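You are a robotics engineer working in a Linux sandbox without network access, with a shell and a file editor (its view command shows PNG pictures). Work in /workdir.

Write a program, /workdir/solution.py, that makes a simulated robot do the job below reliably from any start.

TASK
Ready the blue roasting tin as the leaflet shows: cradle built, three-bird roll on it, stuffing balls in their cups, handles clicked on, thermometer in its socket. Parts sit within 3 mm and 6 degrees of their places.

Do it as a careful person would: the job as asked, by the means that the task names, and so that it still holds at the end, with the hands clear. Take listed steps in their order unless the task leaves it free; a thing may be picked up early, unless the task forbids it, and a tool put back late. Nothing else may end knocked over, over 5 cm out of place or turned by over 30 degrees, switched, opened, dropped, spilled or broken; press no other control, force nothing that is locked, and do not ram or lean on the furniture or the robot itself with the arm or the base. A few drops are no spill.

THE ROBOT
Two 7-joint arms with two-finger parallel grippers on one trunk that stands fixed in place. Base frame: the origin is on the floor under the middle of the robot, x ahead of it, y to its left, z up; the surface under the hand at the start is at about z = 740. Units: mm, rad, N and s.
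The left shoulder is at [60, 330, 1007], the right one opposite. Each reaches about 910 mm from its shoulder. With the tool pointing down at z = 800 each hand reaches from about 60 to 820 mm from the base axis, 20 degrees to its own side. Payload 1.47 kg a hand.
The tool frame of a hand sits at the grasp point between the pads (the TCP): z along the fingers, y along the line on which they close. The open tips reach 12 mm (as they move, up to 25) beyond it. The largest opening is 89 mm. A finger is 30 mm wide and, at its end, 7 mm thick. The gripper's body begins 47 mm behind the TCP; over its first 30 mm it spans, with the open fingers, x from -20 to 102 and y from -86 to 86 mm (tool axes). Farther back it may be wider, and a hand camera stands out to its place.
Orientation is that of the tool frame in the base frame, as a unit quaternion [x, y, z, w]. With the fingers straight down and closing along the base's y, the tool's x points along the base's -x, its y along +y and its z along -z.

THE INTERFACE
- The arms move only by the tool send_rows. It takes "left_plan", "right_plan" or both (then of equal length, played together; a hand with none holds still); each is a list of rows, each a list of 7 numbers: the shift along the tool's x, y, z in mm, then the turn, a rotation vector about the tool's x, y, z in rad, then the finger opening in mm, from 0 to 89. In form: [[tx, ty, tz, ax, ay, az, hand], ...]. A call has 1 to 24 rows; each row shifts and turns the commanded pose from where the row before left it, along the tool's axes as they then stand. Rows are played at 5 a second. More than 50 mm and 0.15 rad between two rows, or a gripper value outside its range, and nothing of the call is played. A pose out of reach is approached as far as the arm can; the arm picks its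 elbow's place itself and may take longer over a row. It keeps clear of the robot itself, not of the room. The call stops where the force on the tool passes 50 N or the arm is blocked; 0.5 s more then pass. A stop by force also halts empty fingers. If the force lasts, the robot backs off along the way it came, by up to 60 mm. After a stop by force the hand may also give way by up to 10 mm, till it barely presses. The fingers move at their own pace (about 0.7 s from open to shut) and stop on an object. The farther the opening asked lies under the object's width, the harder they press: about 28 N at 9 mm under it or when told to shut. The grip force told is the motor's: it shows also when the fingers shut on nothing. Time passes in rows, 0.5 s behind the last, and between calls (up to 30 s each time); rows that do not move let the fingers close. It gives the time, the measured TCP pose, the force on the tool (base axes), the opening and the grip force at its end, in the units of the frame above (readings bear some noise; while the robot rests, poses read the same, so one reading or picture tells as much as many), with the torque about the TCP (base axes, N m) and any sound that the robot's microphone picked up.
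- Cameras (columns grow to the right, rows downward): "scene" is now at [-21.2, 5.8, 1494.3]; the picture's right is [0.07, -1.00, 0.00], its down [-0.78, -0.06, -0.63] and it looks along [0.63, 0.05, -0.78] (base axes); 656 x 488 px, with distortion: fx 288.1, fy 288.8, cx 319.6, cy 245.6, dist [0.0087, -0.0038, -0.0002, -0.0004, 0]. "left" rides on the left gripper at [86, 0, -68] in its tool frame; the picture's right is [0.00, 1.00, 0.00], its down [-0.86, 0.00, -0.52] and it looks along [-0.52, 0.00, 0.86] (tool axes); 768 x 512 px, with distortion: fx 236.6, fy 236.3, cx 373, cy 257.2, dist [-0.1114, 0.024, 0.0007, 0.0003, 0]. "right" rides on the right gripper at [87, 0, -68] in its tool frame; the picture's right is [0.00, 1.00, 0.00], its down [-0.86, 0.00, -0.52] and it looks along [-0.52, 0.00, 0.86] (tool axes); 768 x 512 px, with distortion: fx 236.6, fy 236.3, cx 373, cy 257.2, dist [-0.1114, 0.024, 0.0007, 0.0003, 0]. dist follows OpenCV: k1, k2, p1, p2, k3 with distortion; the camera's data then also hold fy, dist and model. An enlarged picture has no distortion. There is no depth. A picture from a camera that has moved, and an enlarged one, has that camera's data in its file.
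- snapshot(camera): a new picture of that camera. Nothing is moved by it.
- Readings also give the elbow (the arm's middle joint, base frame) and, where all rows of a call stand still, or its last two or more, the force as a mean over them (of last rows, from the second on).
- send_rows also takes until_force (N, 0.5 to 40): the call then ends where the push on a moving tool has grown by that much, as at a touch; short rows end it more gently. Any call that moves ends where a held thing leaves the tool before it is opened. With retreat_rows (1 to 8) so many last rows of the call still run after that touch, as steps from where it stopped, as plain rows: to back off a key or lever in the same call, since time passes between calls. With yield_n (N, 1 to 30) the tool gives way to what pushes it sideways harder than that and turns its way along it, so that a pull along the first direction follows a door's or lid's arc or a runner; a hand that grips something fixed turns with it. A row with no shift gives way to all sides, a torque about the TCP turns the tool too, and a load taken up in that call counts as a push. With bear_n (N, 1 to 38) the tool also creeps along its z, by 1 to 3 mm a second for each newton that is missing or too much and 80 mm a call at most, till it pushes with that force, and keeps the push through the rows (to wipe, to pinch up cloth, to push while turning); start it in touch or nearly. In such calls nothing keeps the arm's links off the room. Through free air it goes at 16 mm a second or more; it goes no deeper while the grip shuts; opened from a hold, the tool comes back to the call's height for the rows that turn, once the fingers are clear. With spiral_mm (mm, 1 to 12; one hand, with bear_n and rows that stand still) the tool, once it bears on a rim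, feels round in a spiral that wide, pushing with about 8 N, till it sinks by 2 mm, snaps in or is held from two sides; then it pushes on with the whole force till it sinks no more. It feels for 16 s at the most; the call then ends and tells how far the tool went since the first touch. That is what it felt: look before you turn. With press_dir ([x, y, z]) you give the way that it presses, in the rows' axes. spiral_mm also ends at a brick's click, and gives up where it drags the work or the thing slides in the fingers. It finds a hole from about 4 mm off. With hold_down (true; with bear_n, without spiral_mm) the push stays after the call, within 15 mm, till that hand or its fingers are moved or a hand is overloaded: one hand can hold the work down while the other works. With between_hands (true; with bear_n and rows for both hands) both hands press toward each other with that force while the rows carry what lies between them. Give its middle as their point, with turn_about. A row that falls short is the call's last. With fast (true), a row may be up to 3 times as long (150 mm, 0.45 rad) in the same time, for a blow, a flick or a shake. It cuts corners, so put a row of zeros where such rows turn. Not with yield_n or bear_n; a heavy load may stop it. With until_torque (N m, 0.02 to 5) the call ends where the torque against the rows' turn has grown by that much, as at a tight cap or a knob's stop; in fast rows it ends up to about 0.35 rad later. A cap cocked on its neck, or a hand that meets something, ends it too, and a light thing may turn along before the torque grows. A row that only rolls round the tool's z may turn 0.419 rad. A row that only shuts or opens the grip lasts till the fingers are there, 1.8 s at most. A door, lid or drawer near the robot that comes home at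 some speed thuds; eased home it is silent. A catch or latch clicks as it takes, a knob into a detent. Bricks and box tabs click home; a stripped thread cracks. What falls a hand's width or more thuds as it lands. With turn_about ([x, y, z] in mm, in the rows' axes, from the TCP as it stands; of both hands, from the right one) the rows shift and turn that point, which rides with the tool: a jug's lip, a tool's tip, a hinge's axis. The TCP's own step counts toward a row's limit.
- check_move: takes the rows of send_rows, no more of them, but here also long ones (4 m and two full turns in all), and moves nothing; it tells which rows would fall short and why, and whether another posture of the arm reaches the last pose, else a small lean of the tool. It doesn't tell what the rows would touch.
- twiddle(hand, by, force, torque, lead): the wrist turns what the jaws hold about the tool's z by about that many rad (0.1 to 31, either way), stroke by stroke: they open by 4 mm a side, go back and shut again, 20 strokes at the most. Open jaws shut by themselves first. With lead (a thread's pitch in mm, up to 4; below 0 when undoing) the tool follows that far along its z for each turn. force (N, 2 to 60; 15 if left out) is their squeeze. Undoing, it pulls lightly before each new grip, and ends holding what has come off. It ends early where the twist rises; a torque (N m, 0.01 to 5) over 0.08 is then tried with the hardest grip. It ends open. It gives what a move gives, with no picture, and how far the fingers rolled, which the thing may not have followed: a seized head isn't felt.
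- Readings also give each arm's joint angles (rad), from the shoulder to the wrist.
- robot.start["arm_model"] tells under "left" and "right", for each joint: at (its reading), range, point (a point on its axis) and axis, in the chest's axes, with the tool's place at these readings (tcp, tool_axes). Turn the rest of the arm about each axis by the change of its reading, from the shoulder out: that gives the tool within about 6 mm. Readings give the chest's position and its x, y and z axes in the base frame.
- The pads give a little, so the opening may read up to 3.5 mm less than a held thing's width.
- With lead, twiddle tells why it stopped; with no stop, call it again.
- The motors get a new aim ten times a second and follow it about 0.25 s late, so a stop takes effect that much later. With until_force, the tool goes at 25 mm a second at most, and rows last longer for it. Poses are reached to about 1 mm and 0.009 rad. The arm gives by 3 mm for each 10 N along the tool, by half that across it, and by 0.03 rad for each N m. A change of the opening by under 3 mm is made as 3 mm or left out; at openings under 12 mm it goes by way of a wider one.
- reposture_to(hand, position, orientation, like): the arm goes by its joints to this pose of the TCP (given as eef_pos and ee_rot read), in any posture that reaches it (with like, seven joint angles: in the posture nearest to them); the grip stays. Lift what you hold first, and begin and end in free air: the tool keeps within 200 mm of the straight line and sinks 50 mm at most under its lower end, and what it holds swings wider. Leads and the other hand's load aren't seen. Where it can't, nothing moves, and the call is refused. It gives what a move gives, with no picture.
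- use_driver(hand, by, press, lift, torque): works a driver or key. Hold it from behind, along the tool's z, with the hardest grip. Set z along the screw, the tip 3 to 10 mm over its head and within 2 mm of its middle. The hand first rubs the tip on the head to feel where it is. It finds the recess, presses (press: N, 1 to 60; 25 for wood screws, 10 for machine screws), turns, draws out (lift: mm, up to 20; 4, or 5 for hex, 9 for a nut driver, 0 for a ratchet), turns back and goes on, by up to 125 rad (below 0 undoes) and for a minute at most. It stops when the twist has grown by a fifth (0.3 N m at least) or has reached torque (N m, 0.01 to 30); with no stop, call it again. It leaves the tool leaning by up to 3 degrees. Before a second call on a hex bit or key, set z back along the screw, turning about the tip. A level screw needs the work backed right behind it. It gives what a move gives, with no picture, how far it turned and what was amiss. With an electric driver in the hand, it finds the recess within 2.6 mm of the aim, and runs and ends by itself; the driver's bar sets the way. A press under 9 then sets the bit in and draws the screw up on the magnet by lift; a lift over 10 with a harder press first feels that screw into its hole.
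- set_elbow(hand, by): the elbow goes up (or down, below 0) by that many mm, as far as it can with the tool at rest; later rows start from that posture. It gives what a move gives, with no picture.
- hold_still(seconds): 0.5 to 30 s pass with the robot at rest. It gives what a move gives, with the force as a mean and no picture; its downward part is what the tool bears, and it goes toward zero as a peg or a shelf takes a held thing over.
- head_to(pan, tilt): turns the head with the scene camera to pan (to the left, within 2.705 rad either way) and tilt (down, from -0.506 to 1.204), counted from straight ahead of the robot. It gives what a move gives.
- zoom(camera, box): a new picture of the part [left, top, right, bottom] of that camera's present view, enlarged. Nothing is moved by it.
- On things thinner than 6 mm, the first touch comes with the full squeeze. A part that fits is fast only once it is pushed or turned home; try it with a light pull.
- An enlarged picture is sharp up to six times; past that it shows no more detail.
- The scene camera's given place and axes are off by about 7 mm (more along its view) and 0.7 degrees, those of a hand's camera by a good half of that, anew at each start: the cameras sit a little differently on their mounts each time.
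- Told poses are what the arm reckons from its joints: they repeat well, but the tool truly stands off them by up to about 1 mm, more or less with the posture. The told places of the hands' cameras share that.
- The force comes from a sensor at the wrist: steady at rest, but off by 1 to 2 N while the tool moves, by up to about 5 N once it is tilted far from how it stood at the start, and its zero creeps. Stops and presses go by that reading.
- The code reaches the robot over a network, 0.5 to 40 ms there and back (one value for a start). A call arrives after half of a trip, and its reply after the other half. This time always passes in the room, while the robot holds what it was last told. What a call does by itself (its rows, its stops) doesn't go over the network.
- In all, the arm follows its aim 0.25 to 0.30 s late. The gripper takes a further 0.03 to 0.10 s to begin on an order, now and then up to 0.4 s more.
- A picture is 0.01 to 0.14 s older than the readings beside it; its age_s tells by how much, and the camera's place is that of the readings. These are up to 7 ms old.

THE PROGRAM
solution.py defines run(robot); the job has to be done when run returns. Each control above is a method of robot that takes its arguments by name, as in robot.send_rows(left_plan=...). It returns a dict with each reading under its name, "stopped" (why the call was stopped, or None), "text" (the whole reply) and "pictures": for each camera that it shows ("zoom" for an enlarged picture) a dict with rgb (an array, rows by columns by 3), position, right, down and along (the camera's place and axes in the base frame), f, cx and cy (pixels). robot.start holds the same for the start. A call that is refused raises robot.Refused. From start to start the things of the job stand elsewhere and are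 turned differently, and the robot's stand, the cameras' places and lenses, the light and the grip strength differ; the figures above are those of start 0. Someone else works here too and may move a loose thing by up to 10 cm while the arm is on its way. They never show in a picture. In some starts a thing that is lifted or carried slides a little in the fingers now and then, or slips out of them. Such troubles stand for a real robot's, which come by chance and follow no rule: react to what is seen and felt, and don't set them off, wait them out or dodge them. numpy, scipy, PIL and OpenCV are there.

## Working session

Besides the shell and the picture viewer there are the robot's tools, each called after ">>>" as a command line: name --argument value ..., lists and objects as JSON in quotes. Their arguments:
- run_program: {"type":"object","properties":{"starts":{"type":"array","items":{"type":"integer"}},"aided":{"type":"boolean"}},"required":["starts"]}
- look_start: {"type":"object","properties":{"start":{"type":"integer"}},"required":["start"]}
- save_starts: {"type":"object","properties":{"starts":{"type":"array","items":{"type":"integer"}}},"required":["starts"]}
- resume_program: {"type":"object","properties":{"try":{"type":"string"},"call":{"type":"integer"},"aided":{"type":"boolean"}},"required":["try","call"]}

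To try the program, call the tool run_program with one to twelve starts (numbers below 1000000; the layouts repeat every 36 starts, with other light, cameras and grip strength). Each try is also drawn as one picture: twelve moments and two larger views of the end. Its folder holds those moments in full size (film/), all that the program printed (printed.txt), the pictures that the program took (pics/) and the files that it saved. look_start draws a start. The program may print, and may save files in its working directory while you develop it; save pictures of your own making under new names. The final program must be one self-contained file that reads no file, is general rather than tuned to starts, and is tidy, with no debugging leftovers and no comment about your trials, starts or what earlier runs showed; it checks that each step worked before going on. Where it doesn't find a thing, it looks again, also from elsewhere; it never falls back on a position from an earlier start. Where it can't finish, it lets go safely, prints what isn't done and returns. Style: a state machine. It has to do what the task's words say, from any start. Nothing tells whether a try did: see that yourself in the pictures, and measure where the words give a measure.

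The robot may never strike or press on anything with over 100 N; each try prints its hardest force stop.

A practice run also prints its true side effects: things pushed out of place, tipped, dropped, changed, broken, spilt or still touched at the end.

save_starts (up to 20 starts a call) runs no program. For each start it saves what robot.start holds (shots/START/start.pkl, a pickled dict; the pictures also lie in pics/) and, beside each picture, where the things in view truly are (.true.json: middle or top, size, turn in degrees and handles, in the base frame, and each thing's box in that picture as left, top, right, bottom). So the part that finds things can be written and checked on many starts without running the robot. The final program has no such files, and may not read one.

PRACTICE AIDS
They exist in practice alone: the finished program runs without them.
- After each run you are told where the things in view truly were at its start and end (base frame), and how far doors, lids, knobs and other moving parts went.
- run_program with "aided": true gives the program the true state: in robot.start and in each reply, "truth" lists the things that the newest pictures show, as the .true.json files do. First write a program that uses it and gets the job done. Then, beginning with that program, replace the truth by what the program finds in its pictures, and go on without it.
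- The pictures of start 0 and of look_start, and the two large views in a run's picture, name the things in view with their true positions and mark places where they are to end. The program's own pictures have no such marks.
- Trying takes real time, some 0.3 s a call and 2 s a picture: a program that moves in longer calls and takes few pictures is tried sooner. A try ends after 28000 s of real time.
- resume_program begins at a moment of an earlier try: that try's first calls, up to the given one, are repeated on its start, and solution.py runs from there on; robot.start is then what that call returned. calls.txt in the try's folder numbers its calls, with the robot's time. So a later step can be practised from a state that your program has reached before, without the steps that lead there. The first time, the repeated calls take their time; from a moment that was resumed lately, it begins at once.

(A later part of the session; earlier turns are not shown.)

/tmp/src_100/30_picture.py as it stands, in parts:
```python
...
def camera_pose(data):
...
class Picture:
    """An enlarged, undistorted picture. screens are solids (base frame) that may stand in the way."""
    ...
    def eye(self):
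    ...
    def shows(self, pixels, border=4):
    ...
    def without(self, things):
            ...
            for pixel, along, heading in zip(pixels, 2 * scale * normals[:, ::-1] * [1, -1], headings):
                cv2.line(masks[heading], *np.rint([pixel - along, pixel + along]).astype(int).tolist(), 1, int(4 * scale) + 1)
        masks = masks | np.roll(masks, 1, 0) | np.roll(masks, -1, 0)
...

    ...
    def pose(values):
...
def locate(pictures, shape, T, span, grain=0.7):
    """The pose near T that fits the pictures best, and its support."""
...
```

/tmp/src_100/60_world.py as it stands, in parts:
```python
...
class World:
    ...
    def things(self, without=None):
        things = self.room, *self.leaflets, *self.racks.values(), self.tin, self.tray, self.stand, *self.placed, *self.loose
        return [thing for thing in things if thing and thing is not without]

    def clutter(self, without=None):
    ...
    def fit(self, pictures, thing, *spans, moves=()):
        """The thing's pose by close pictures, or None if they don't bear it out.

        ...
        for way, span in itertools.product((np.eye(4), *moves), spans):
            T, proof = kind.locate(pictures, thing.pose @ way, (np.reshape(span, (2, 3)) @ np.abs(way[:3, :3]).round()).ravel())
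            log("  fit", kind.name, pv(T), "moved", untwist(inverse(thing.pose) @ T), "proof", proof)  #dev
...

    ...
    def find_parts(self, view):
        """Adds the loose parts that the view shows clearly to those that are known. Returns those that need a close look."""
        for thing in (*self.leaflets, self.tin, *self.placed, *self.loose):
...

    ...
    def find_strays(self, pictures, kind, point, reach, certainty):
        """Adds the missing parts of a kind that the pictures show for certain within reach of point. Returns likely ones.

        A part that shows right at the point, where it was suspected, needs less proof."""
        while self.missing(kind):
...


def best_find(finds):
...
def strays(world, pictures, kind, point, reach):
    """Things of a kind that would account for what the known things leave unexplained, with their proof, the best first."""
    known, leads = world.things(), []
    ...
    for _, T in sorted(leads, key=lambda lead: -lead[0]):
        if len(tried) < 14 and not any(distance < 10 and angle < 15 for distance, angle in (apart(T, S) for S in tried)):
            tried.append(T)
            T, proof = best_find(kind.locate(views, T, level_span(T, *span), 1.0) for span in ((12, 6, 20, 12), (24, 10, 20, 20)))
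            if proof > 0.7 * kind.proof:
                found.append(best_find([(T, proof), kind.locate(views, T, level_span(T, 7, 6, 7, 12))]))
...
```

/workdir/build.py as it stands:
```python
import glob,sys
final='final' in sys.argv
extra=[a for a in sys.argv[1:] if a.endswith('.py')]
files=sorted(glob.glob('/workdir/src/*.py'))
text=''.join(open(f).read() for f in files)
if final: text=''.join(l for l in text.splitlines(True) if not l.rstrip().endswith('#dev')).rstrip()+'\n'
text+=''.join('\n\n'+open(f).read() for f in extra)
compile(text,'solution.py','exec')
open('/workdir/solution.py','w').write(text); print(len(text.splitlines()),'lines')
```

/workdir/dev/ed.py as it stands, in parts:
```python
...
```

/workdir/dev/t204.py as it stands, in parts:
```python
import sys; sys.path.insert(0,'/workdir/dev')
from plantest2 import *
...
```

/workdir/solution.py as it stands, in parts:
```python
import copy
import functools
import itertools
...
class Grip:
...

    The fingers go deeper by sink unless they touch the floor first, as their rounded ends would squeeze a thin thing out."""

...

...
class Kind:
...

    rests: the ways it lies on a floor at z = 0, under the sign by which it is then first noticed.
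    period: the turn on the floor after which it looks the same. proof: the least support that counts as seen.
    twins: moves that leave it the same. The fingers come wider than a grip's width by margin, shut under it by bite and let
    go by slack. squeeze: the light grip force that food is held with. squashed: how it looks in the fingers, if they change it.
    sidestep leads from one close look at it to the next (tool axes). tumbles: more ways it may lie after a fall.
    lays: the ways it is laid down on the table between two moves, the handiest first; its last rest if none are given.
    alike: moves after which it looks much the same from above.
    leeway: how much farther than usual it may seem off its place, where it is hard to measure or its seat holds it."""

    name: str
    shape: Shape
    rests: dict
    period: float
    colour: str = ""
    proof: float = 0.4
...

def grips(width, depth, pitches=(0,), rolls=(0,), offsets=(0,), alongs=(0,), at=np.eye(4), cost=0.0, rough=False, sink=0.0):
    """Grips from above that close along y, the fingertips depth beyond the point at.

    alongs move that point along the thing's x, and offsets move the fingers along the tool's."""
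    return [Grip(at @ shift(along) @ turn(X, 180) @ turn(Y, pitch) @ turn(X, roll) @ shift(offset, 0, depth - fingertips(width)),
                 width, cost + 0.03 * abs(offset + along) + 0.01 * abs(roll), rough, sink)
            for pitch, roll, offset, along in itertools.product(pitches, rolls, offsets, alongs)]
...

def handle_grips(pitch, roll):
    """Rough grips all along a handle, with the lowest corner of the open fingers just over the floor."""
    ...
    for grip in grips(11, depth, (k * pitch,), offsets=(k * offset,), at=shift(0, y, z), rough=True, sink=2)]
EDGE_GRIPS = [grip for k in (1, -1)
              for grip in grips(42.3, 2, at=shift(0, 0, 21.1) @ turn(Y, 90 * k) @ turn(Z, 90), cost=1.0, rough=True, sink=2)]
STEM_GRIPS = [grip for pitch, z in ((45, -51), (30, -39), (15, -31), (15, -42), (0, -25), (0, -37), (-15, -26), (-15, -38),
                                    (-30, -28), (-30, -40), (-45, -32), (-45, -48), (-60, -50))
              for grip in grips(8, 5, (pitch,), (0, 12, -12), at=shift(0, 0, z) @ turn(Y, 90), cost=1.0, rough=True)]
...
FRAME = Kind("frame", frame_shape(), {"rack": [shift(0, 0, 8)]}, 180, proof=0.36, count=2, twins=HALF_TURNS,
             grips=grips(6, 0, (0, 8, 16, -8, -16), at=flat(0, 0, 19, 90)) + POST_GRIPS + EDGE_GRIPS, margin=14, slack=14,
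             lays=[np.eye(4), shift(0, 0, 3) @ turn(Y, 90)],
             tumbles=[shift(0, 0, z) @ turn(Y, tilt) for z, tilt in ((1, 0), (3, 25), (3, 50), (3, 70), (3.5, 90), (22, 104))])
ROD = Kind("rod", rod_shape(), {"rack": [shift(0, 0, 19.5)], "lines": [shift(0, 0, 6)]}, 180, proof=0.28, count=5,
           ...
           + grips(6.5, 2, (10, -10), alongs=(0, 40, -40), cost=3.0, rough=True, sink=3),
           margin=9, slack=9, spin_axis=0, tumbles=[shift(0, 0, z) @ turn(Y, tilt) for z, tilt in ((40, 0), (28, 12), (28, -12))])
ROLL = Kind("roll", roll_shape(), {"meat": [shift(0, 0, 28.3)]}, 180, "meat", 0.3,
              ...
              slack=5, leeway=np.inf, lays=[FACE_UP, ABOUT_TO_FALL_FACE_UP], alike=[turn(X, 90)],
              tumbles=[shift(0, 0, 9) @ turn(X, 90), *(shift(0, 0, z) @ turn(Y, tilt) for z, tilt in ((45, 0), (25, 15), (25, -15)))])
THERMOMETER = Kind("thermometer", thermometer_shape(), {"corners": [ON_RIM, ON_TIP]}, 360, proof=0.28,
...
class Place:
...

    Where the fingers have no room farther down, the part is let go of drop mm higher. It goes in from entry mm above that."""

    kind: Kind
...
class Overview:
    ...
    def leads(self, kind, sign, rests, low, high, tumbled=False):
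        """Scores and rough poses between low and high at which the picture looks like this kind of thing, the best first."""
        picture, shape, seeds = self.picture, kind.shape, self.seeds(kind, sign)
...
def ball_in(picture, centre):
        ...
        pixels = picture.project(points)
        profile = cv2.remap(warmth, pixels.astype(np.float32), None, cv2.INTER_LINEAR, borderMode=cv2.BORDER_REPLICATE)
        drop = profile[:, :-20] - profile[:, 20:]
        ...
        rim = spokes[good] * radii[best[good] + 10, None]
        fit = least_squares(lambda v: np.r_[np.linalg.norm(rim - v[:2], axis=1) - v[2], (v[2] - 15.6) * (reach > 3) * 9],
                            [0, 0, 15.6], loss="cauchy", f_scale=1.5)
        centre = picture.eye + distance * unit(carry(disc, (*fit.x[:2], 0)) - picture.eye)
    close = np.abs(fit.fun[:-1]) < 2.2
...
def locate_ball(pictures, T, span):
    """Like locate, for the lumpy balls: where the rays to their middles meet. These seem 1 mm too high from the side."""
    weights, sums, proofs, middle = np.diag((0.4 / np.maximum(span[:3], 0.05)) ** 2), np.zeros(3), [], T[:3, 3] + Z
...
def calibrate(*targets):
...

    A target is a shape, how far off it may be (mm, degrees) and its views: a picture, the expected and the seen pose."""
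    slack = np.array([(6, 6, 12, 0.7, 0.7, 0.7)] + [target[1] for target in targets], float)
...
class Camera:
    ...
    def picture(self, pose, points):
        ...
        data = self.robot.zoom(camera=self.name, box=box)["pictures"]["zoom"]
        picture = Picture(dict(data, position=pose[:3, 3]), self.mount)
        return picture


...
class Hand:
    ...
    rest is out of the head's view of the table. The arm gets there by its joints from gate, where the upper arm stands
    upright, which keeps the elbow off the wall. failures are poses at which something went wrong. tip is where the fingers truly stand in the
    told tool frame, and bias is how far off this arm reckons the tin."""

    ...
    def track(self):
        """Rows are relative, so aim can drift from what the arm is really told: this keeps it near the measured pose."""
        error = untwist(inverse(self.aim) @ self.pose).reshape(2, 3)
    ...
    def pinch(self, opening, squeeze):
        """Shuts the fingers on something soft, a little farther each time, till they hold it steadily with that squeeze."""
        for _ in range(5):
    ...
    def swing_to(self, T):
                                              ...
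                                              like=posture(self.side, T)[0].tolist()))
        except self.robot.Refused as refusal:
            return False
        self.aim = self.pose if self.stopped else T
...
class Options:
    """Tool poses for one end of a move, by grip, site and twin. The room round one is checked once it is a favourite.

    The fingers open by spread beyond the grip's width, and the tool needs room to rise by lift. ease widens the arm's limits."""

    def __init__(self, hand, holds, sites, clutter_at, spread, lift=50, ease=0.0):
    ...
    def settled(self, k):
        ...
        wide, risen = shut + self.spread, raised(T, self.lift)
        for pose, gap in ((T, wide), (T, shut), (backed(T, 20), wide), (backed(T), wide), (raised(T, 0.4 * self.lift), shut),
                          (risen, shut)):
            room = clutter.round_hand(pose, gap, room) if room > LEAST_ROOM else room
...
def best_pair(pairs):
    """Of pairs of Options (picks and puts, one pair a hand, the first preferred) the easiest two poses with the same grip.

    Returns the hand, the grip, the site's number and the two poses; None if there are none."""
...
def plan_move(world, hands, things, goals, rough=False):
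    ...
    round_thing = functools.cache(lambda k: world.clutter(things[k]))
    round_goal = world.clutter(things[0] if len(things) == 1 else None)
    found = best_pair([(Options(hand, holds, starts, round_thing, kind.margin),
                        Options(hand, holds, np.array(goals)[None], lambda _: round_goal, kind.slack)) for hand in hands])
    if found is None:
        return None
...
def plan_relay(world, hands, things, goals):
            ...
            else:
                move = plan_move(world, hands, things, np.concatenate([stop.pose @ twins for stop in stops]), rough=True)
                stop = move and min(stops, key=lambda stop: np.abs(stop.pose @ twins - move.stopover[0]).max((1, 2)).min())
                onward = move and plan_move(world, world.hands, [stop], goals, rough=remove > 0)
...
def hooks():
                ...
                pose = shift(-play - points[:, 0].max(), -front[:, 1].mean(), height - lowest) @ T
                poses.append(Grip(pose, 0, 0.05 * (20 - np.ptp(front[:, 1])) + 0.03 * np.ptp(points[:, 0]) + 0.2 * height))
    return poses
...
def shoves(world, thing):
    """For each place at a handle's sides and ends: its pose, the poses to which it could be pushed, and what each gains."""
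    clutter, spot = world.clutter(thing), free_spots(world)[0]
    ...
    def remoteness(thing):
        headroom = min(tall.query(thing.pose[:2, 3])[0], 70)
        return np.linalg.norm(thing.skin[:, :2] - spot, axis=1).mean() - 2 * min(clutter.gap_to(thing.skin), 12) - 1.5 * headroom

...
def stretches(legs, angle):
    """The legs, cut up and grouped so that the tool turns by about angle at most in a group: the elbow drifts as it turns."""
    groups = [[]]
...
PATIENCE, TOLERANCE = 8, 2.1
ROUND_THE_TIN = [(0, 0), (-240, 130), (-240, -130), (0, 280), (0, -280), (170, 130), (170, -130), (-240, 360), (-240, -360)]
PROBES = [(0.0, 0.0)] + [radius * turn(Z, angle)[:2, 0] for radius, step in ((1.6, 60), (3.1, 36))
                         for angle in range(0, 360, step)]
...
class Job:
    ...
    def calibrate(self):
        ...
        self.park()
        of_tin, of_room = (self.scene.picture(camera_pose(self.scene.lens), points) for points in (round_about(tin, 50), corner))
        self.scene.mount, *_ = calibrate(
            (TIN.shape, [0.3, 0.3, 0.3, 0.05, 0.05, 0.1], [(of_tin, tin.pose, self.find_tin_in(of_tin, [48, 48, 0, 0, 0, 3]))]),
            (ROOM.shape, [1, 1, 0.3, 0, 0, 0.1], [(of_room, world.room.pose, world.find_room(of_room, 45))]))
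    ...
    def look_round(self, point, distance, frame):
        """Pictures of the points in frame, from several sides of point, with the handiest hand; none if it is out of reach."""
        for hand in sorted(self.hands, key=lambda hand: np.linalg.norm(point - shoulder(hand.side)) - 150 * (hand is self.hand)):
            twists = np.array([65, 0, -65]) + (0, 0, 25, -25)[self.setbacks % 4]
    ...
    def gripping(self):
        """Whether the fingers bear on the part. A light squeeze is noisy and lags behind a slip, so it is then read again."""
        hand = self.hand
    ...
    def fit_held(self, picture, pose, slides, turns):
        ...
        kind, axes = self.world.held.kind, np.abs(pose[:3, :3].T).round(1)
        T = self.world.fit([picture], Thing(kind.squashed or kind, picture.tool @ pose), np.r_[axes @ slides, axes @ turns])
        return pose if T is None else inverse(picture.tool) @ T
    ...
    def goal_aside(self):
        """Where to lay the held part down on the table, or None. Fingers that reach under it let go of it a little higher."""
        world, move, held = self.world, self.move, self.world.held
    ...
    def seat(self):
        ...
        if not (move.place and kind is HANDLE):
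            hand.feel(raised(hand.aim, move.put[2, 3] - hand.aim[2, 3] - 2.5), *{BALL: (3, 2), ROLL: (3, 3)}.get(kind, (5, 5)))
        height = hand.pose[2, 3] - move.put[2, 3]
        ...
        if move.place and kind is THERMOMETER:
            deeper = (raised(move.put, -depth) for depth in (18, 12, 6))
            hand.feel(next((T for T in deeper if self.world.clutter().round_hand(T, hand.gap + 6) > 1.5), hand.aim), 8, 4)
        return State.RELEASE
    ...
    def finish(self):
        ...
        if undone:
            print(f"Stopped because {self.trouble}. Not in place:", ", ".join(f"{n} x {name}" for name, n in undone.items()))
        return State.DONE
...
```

```bash
cd /workdir && cp solution.py /tmp/final_before.py && cat > /tmp/tidy.py <<'EOF'
import sys; sys.path.insert(0,'/workdir/dev')
from ed import sub, block
# ---- 10
sub('10','import copy\n','''"""Readies the roasting tin as its leaflet shows.

The parts are found by fitting models of their edges to the pictures. The state machine in Job then takes them one by
one, in the leaflet's order, and measures each in its place before it goes on."""

import copy
''')
# ---- 27
sub('27','''    The fingers go deeper by sink unless they touch the floor first, as their rounded ends would squeeze a thin thing out."""''',
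'''    The fingers go deeper by sink unless they touch the floor first: their rounded ends squeeze a thin thing out."""''')
block('27','    rests: the ways it lies on a floor','    name: str','''    rests: the ways it lies on a floor at z = 0, under the sign by which it is then first noticed.
    period: the turn on the floor after which it looks the same.
    proof: the least support in the pictures that counts as seen.
    twins: moves that leave it the same.
    margin, bite, slack: the fingers come that much wider than a grip's width, shut that far under it, let go that wide.
    squeeze: the light grip force that food is held with.
    squashed: how it looks in the fingers, if they change it.
    sidestep: leads from one close look at it to the next (tool axes).
    tumbles: more ways it may lie after a fall.
    lays: the ways it is laid down on the table between two moves, the handiest first; its last rest if none are given.
    alike: moves after which it looks much the same from above.
    leeway: how much farther than usual it may seem off its place, where it is hard to measure or its seat holds it."""

''')
sub('27','''def grips(width, depth, pitches=(0,), rolls=(0,), offsets=(0,), alongs=(0,), at=np.eye(4), cost=0.0, rough=False, sink=0.0):''',
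'''def grips(width, depth, pitches=(0,), rolls=(0,), offsets=(0,), alongs=(0,), at=np.eye(4), cost=0.0, rough=False,
          sink=0.0):''')
sub('27','''    return [Grip(at @ shift(along) @ turn(X, 180) @ turn(Y, pitch) @ turn(X, roll) @ shift(offset, 0, depth - fingertips(width)),
                 width,''','''    reach = depth - fingertips(width)
    return [Grip(at @ shift(along) @ turn(X, 180) @ turn(Y, pitch) @ turn(X, roll) @ shift(offset, 0, reach),
                 width,''')
sub('27','''EDGE_GRIPS = [grip for k in (1, -1)
              for grip in grips(42.3, 2, at=shift(0, 0, 21.1) @ turn(Y, 90 * k) @ turn(Z, 90), cost=1.0, rough=True, sink=2)]
STEM_GRIPS = [grip for pitch, z in ((45, -51), (30, -39), (15, -31), (15, -42), (0, -25), (0, -37), (-15, -26), (-15, -38),
                                    (-30, -28), (-30, -40), (-45, -32), (-45, -48), (-60, -50))''',
'''EDGE_GRIPS = [grip for k in (1, -1) for grip in
              grips(42.3, 2, at=shift(0, 0, 21.1) @ turn(Y, 90 * k) @ turn(Z, 90), cost=1.0, rough=True, sink=2)]
STEM_GRIPS = [grip for pitch, z in ((45, -51), (30, -39), (15, -31), (15, -42), (0, -25), (0, -37), (-15, -26),
                                    (-15, -38), (-30, -28), (-30, -40), (-45, -32), (-45, -48), (-60, -50))''')
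sub('27','''             grips=grips(6, 0, (0, 8, 16, -8, -16), at=flat(0, 0, 19, 90)) + POST_GRIPS + EDGE_GRIPS, margin=14, slack=14,
             lays=[np.eye(4), shift(0, 0, 3) @ turn(Y, 90)],
             tumbles=[shift(0, 0, z) @ turn(Y, tilt) for z, tilt in ((1, 0), (3, 25), (3, 50), (3, 70), (3.5, 90), (22, 104))])''',
'''             grips=grips(6, 0, (0, 8, 16, -8, -16), at=flat(0, 0, 19, 90)) + POST_GRIPS + EDGE_GRIPS,
             margin=14, slack=14, lays=[np.eye(4), shift(0, 0, 3) @ turn(Y, 90)],
             tumbles=tilted((1, 0), (3, 25), (3, 50), (3, 70), (3.5, 90), (22, 104)))''')
sub('27','''tumbles=[shift(0, 0, z) @ turn(Y, tilt) for z, tilt in ((40, 0), (28, 12), (28, -12))])''','''tumbles=tilted((40, 0), (28, 12), (28, -12)))''')
sub('27','''*(shift(0, 0, z) @ turn(Y, tilt) for z, tilt in ((45, 0), (25, 15), (25, -15)))])''','''*tilted((45, 0), (25, 15), (25, -15))])''')
sub('27','''def handle_grips(pitch, roll):''','''def tilted(*heights_and_tilts):
    return [shift(0, 0, z) @ turn(Y, tilt) for z, tilt in heights_and_tilts]


def handle_grips(pitch, roll):''')
sub('27','''    Where the fingers have no room farther down, the part is let go of drop mm higher. It goes in from entry mm above that."""''',
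'''    Where the fingers have no room farther down, the part is let go of drop mm higher.
    It goes in from entry mm above that."""''')
# ---- 30
sub('30','''                cv2.line(masks[heading], *np.rint([pixel - along, pixel + along]).astype(int).tolist(), 1, int(4 * scale) + 1)''',
'''                ends = np.rint([pixel - along, pixel + along]).astype(int).tolist()
                cv2.line(masks[heading], *ends, 1, int(4 * scale) + 1)''')
s=open('/workdir/src/30_picture.py').read().replace('trials','guesses'); open('/workdir/src/30_picture.py','w').write(s)
sub('30','''            local = points.astype(np.float32) @ (M[:3, :3] @ turns).transpose(0, 2, 1) + carry(M, guesses[:, None, :3])''',
'''            local = points.astype(np.float32) @ (M[:3, :3] @ turns).transpose(0, 2, 1) + carry(M, guesses[:, None, :3])''')
# ---- 35
sub('35','''"""Scores and rough poses between low and high at which the picture looks like this kind of thing, the best first."""''',
'''"""Scores and rough poses between low and high at which the picture looks like this kind, the best first."""''')
sub('35','''        profile = cv2.remap(warmth, pixels.astype(np.float32), None, cv2.INTER_LINEAR, borderMode=cv2.BORDER_REPLICATE)''',
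'''        profile = cv2.remap(warmth, pixels.astype(np.float32), None, cv2.INTER_LINEAR, borderMode=cv2.BORDER_REPLICATE)''')
sub('35','''        fit = least_squares(lambda v: np.r_[np.linalg.norm(rim - v[:2], axis=1) - v[2], (v[2] - 15.6) * (reach > 3) * 9],
                            [0, 0, 15.6], loss="cauchy", f_scale=1.5)''','''        fit = least_squares(
            lambda v: np.r_[np.linalg.norm(rim - v[:2], axis=1) - v[2], (v[2] - 15.6) * (reach > 3) * 9],
            [0, 0, 15.6], loss="cauchy", f_scale=1.5)''')
sub('35','''"""Like locate, for the lumpy balls: where the rays to their middles meet. These seem 1 mm too high from the side."""''',
'''"""Like locate, for a lumpy ball: where the rays to its middle meet. That seems 1 mm too high from the side."""''')
sub('35','''    A target is a shape, how far off it may be (mm, degrees) and its views: a picture, the expected and the seen pose."""''',
'''    A target is a shape, how far off it may be (mm, degrees) and its views.
    A view is a picture, the expected pose and the seen one."""''')
# ---- 50
sub('50','''        picture = Picture(dict(data, position=pose[:3, 3]), self.mount)
        _CALLS[1] += 1; picture.number = _CALLS[1] - 1; _CALLS[0] += 1; log("    zoom", picture.number, box)  #dev
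        return picture''','''        picture = Picture(dict(data, position=pose[:3, 3]), self.mount)  #dev
        _CALLS[1] += 1; picture.number = _CALLS[1] - 1; _CALLS[0] += 1; log("    zoom", picture.number, box)  #dev
        return picture  #dev
        return Picture(dict(data, position=pose[:3, 3]), self.mount)''')
sub('50','''        except self.robot.Refused as refusal:
            log("REFUSED", refusal)  #dev''','''        except self.robot.Refused:
            log("REFUSED", __import__("sys").exception())  #dev''')
sub('50','''    upright, which keeps the elbow off the wall. failures are poses at which something went wrong. tip is where the fingers truly stand in the
    told tool frame, and bias is how far off this arm reckons the tin."""''','''    upright, which keeps the elbow off the wall. failures are poses at which something went wrong. tip is where the
    fingers truly stand in the told tool frame, and bias is how far off this arm reckons the tin."""''')
sub('50','''"""Rows are relative, so aim can drift from what the arm is really told: this keeps it near the measured pose."""''',
'''"""Rows are relative, so aim can drift from what the arm is told: this keeps it near the measured pose."""''')
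sub('50','''"""Shuts the fingers on something soft, a little farther each time, till they hold it steadily with that squeeze."""''',
'''"""Shuts the fingers on something soft, a little farther each time, till they hold it with that squeeze."""''')
# ---- 60
sub('60','''        things = self.room, *self.leaflets, *self.racks.values(), self.tin, self.tray, self.stand, *self.placed, *self.loose
        return [thing for thing in things if thing and thing is not without]''','''        fixed = self.room, *self.leaflets, *self.racks.values(), self.tin, self.tray, self.stand
        return [thing for thing in (*fixed, *self.placed, *self.loose) if thing and thing is not without]''')
sub('60','''            T, proof = kind.locate(pictures, thing.pose @ way, (np.reshape(span, (2, 3)) @ np.abs(way[:3, :3]).round()).ravel())''',
'''            span = (np.reshape(span, (2, 3)) @ np.abs(way[:3, :3]).round()).ravel()
            T, proof = kind.locate(pictures, thing.pose @ way, span)''')
sub('60','''"""Adds the loose parts that the view shows clearly to those that are known. Returns those that need a close look."""''',
'''"""Adds the loose parts that the view shows clearly to the known ones. Returns those that need a close look."""''')
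sub('60','''        """Adds the missing parts of a kind that the pictures show for certain within reach of point. Returns likely ones.

        A part that shows right at the point, where it was suspected, needs less proof."""''','''        """Adds the missing parts of a kind that the pictures show for certain within reach of point.

        A part that shows right at the point, where it was suspected, needs less proof. Returns the likely ones."""''')
sub('60','''"""Things of a kind that would account for what the known things leave unexplained, with their proof, the best first."""''',
'''"""Things of a kind that account for what the known things leave unexplained, with their proof, the best first."""''')
sub('60','''        if len(tried) < 14 and not any(distance < 10 and angle < 15 for distance, angle in (apart(T, S) for S in tried)):''',
'''        if len(tried) < 14 and not any(np.less(apart(T, other), (10, 15)).all() for other in tried):''')
sub('60','''            T, proof = best_find(kind.locate(views, T, level_span(T, *span), 1.0) for span in ((12, 6, 20, 12), (24, 10, 20, 20)))''',
'''            T, proof = best_find(kind.locate(views, T, level_span(T, *span), 1.0)
                                 for span in ((12, 6, 20, 12), (24, 10, 20, 20)))''')
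# ---- 70
sub('70','''    """Tool poses for one end of a move, by grip, site and twin. The room round one is checked once it is a favourite.

    The fingers open by spread beyond the grip's width, and the tool needs room to rise by lift. ease widens the arm's limits."""''',
'''    """Tool poses for one end of a move, by grip, site and twin. The room round one is checked once it is a favourite.

    The fingers open by spread beyond the grip's width, and the tool needs room to rise by lift.
    ease widens the arm's limits."""''')
sub('70','''        for pose, gap in ((T, wide), (T, shut), (backed(T, 20), wide), (backed(T), wide), (raised(T, 0.4 * self.lift), shut),
                          (risen, shut)):''','''        for pose, gap in ((T, wide), (T, shut), (backed(T, 20), wide), (backed(T), wide),
                          (raised(T, 0.4 * self.lift), shut), (risen, shut)):''')
sub('70','''    """Of pairs of Options (picks and puts, one pair a hand, the first preferred) the easiest two poses with the same grip.
''','''    """The easiest pick and put with the same grip, from pairs of Options (one pair a hand, the first preferred).
''')
sub('70','''    round_goal = world.clutter(things[0] if len(things) == 1 else None)
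    found = best_pair([(Options(hand, holds, starts, round_thing, kind.margin),
                        Options(hand, holds, np.array(goals)[None], lambda _: round_goal, kind.slack)) for hand in hands])''',
'''    round_goal = world.clutter(things[0] if len(things) == 1 else None)
    found = best_pair([(Options(hand, holds, starts, round_thing, kind.margin),
                        Options(hand, holds, np.array(goals)[None], lambda _: round_goal, kind.slack))
                       for hand in hands])''')
sub('70','''                move = plan_move(world, hands, things, np.concatenate([stop.pose @ twins for stop in stops]), rough=True)
                stop = move and min(stops, key=lambda stop: np.abs(stop.pose @ twins - move.stopover[0]).max((1, 2)).min())''',
'''                poses = np.concatenate([stop.pose @ twins for stop in stops])
                move = plan_move(world, hands, things, poses, rough=True)
                stop = move and stops[np.abs(poses - move.stopover[0]).max((1, 2)).argmin() // len(twins)]''')
sub('70','''                poses.append(Grip(pose, 0, 0.05 * (20 - np.ptp(front[:, 1])) + 0.03 * np.ptp(points[:, 0]) + 0.2 * height))''',
'''                cost = 0.05 * (20 - np.ptp(front[:, 1])) + 0.03 * np.ptp(points[:, 0]) + 0.2 * height
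                poses.append(Grip(pose, 0, cost))''')
sub('70','''"""For each place at a handle's sides and ends: its pose, the poses to which it could be pushed, and what each gains."""''',
'''"""For each spot on a handle's sides and ends: its pose, the poses it could be pushed to, and what each gains."""''')
sub('70','''        return np.linalg.norm(thing.skin[:, :2] - spot, axis=1).mean() - 2 * min(clutter.gap_to(thing.skin), 12) - 1.5 * headroom''',
'''        distance = np.linalg.norm(thing.skin[:, :2] - spot, axis=1).mean()
        return distance - 2 * min(clutter.gap_to(thing.skin), 12) - 1.5 * headroom''')
sub('70','''"""The legs, cut up and grouped so that the tool turns by about angle at most in a group: the elbow drifts as it turns."""''',
'''"""The legs, cut up into groups in which the tool turns by about angle at most: the elbow drifts as it turns."""''')
# ---- 80
sub('80','''ROUND_THE_TIN = [(0, 0), (-240, 130), (-240, -130), (0, 280), (0, -280), (170, 130), (170, -130), (-240, 360), (-240, -360)]''',
'''ROUND_THE_TIN = [(0, 0), (-240, 130), (-240, -130), (0, 280), (0, -280), (170, 130), (170, -130), (-240, 360),
                 (-240, -360)]''')
sub('80','''        of_tin, of_room = (self.scene.picture(camera_pose(self.scene.lens), points) for points in (round_about(tin, 50), corner))
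        self.scene.mount, *_ = calibrate(
            (TIN.shape, [0.3, 0.3, 0.3, 0.05, 0.05, 0.1], [(of_tin, tin.pose, self.find_tin_in(of_tin, [48, 48, 0, 0, 0, 3]))]),''',
'''        head = camera_pose(self.scene.lens)
        of_tin, of_room = self.scene.picture(head, round_about(tin, 50)), self.scene.picture(head, corner)
        seen = self.find_tin_in(of_tin, [48, 48, 0, 0, 0, 3])
        self.scene.mount, *_ = calibrate(
            (TIN.shape, [0.3, 0.3, 0.3, 0.05, 0.05, 0.1], [(of_tin, tin.pose, seen)]),''')
sub('80','''        """Pictures of the points in frame, from several sides of point, with the handiest hand; none if it is out of reach."""
        for hand in sorted(self.hands, key=lambda hand: np.linalg.norm(point - shoulder(hand.side)) - 150 * (hand is self.hand)):''',
'''        """Pictures of the points in frame, from several sides of point; none if it is out of both hands' reach."""
        def effort(hand):
            return np.linalg.norm(point - shoulder(hand.side)) - 150 * (hand is self.hand)

        for hand in sorted(self.hands, key=effort):''')
sub('80','''"""Whether the fingers bear on the part. A light squeeze is noisy and lags behind a slip, so it is then read again."""''',
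'''"""Whether the fingers bear on the part. A light squeeze is noisy and lags behind a slip: it is read twice."""''')
sub('80','''        T = self.world.fit([picture], Thing(kind.squashed or kind, picture.tool @ pose), np.r_[axes @ slides, axes @ turns])''',
'''        thing = Thing(kind.squashed or kind, picture.tool @ pose)
        T = self.world.fit([picture], thing, np.r_[axes @ slides, axes @ turns])''')
sub('80','''        """Where to lay the held part down on the table, or None. Fingers that reach under it let go of it a little higher."""''',
'''        """Where to lay the held part down on the table, or None. Fingers that reach under it let go a little higher."""''')
sub('80','''            hand.feel(raised(hand.aim, move.put[2, 3] - hand.aim[2, 3] - 2.5), *{BALL: (3, 2), ROLL: (3, 3)}.get(kind, (5, 5)))''',
'''            speed, force = {BALL: (3, 2), ROLL: (3, 3)}.get(kind, (5, 5))
            hand.feel(raised(hand.aim, move.put[2, 3] - hand.aim[2, 3] - 2.5), speed, force)''')
sub('80','''            deeper = (raised(move.put, -depth) for depth in (18, 12, 6))
            hand.feel(next((T for T in deeper if self.world.clutter().round_hand(T, hand.gap + 6) > 1.5), hand.aim), 8, 4)''',
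'''            clutter, deeper = self.world.clutter(), (raised(move.put, -depth) for depth in (18, 12, 6))
            hand.feel(next((T for T in deeper if clutter.round_hand(T, hand.gap + 6) > 1.5), hand.aim), 8, 4)''')
sub('80','''            print(f"Stopped because {self.trouble}. Not in place:", ", ".join(f"{n} x {name}" for name, n in undone.items()))''',
'''            parts = ", ".join(f"{count} x {name}" for name, count in undone.items())
            print(f"Stopped because {self.trouble}. Not in place: {parts}.")''')
EOF
python3 /tmp/tidy.py && python3 build.py final && awk 'length>120{print FILENAME":"NR": "length": "$0}' solution.py; diff /tmp/final_before.py solution.py | grep -c '^[<>]'; grep -n "for way, span" -A6 src/60_world.py
```

```text
2507 lines
168
87:        for way, span in itertools.product((np.eye(4), *moves), spans):
88-            span = (np.reshape(span, (2, 3)) @ np.abs(way[:3, :3]).round()).ravel()
89-            T, proof = kind.locate(pictures, thing.pose @ way, span)
90-            log("  fit", kind.name, pv(T), "moved", untwist(inverse(thing.pose) @ T), "proof", proof)  #dev
91-            _FITS.append((kind.name, [p.number for p in pictures], [p.pose for p in pictures], T, proof))  #dev
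92-            seen = seen or proof > kind.proof
93-            if proof > needed:
```

```bash
cd /workdir && python3 build.py >/dev/null && cat dev/t204.py && timeout 300 python3 dev/t204.py 2>&1 | tail -8; python3 build.py final && cat > /tmp/names.py <<'EOF'
import ast, builtins, symtable
src=open('/workdir/solution.py').read()
top=symtable.symtable(src,'s','exec')
defined={s.get_name() for s in top.get_symbols() if s.is_assigned() or s.is_imported() or s.is_namespace()}
used=set()
def walk(t):
    for s in t.get_symbols():
        if s.is_referenced() and (s.is_global() or t is top):
            used.add(s.get_name())
            if s.get_name() not in defined and not hasattr(builtins,s.get_name()): print('undefined',s.get_name(),t.get_name())
        if t.get_type()=='function' and s.is_local() and not s.is_referenced() and not s.is_parameter() and s.get_name()!='_':
            if not any(s.get_name() in c.get_identifiers() for c in t.get_children()): print('unused local',s.get_name(),t.get_name())
    for c in t.get_children(): walk(c)
walk(top)
print('unused globals',defined-used)
tree=ast.parse(src)
attrs={n.attr for n in ast.walk(tree) if isinstance(n,ast.Attribute) and isinstance(n.ctx,ast.Load)}
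for c in tree.body:
    if isinstance(c,ast.ClassDef):
        for f in c.body:
            if isinstance(f,ast.FunctionDef) and f.name not in attrs and not f.name.startswith('__'): print('method unused?',c.name,f.name)
print('stored only',{n.attr for n in ast.walk(tree) if isinstance(n,ast.Attribute) and isinstance(n.ctx,ast.Store)}-attrs)
EOF
python3 /tmp/names.py
```

```text
import sys; sys.path.insert(0,'/workdir/dev')
from plantest2 import *
j=state('098_start204',106); w=j.world; t0=time.time()
th=[t for t in w.loose if t.kind is THERMOMETER]; print([pv(t.pose) for t in th])
m=plan_step(w,j.hands,th,w.due())
print(m and (m.hand.name,pv(m.pick),pv(m.put),m.stopover and pv(m.stopover[0])),round(time.time()-t0,1))
n=[i for i in range(80,100)]
import re
L=open('/workdir/runs/098_start194/log.txt').read()
k=int(re.findall(r'checkpoint (\d+)',L[:L.index('move left thermometer')])[-1])
j=state('098_start194',k); w=j.world
th=[t for t in w.loose if t.kind is THERMOMETER]; print([pv(t.pose) for t in th])
m=plan_step(w,j.hands,th,w.due())
print(m and (m.hand.name,pv(m.pick),pv(m.put),m.stopover and pv(m.stopover[0]),m.grip.pose[:3,3]),round(time.time()-t0,1))
['(656.6 38.2 751.0 yaw 150.0 z 0.001 0.006 -1.000)']
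('right', '(657.7 20.7 800.6 yaw 80.0 z -0.057 0.873 -0.484)', '(338.4 145.8 776.6 yaw 144.3 z 0.395 -0.294 -0.870)', '(380.8 120.0 759.4 yaw -120.0 z 0.866 -0.500 -0.000)') 17.2
['(759.2 42.6 759.5 yaw -31.6 z -0.836 0.548 -0.031)']
('left', '(778.5 25.9 779.1 yaw -35.9 z 0.333 -0.017 -0.943)', '(335.9 -135.0 772.1 yaw -150.0 z 0.005 0.003 -1.000)', '(361.9 -120.0 760.5 yaw -150.0 z 0.835 0.482 0.264)', array([ 19.1 ,   0.  , -25.88])) 20.7
2507 lines
unused local rim _cover
unused local z extrusion
unused local reach grips
unused local reach refine
unused local reach calibrate
unused local offs residuals
unused local holds plan_move
unused local starts plan_move
unused local round_thing plan_move
unused local low rest_spots
unused local taken rest_spots
unused local face plan_drag
unused local ends plan_drag
unused local inward within_reach
unused local shape has_slid
unused globals {'run', 'handle_grips'}
method unused? Job calibrate
method unused? Job survey
method unused? Job search
method unused? Job confirm
method unused? Job choose
method unused? Job drag
method unused? Job grasp
method unused? Job carry
method unused? Job seat
method unused? Job release
method unused? Job click
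method unused? Job check
method unused? Job inspect
method unused? Job recover
method unused? Job finish
stored only {'joints', 'torque'}
```

```bash
cd /workdir && python3 - <<'EOF'
import sys; sys.path.insert(0,'/workdir/dev')
from ed import sub
sub('50','''        self.force, self.torque, self.joints = read("ft_force"), read("wrist_torque"), read("joint angles")
        self.gap, self.squeeze, self.elbow = float(read("finger_gap")), float(read("gripper_force")), read("elbow")
''','''        self.torque, self.joints = read("wrist_torque"), read("joint angles")  #dev
        self.force, self.elbow = read("ft_force"), read("elbow")
        self.gap, self.squeeze = float(read("finger_gap")), float(read("gripper_force"))
''')
EOF
python3 build.py final && python3 /tmp/names.py | grep -v "unused local\|method unused"; python3 -c "import solution"; rm -rf /tmp/src_102; cp -r src /tmp/src_102; cp solution.py /tmp/final_102.py
```

```text
2507 lines
unused globals {'run', 'handle_grips'}
stored only set()
```

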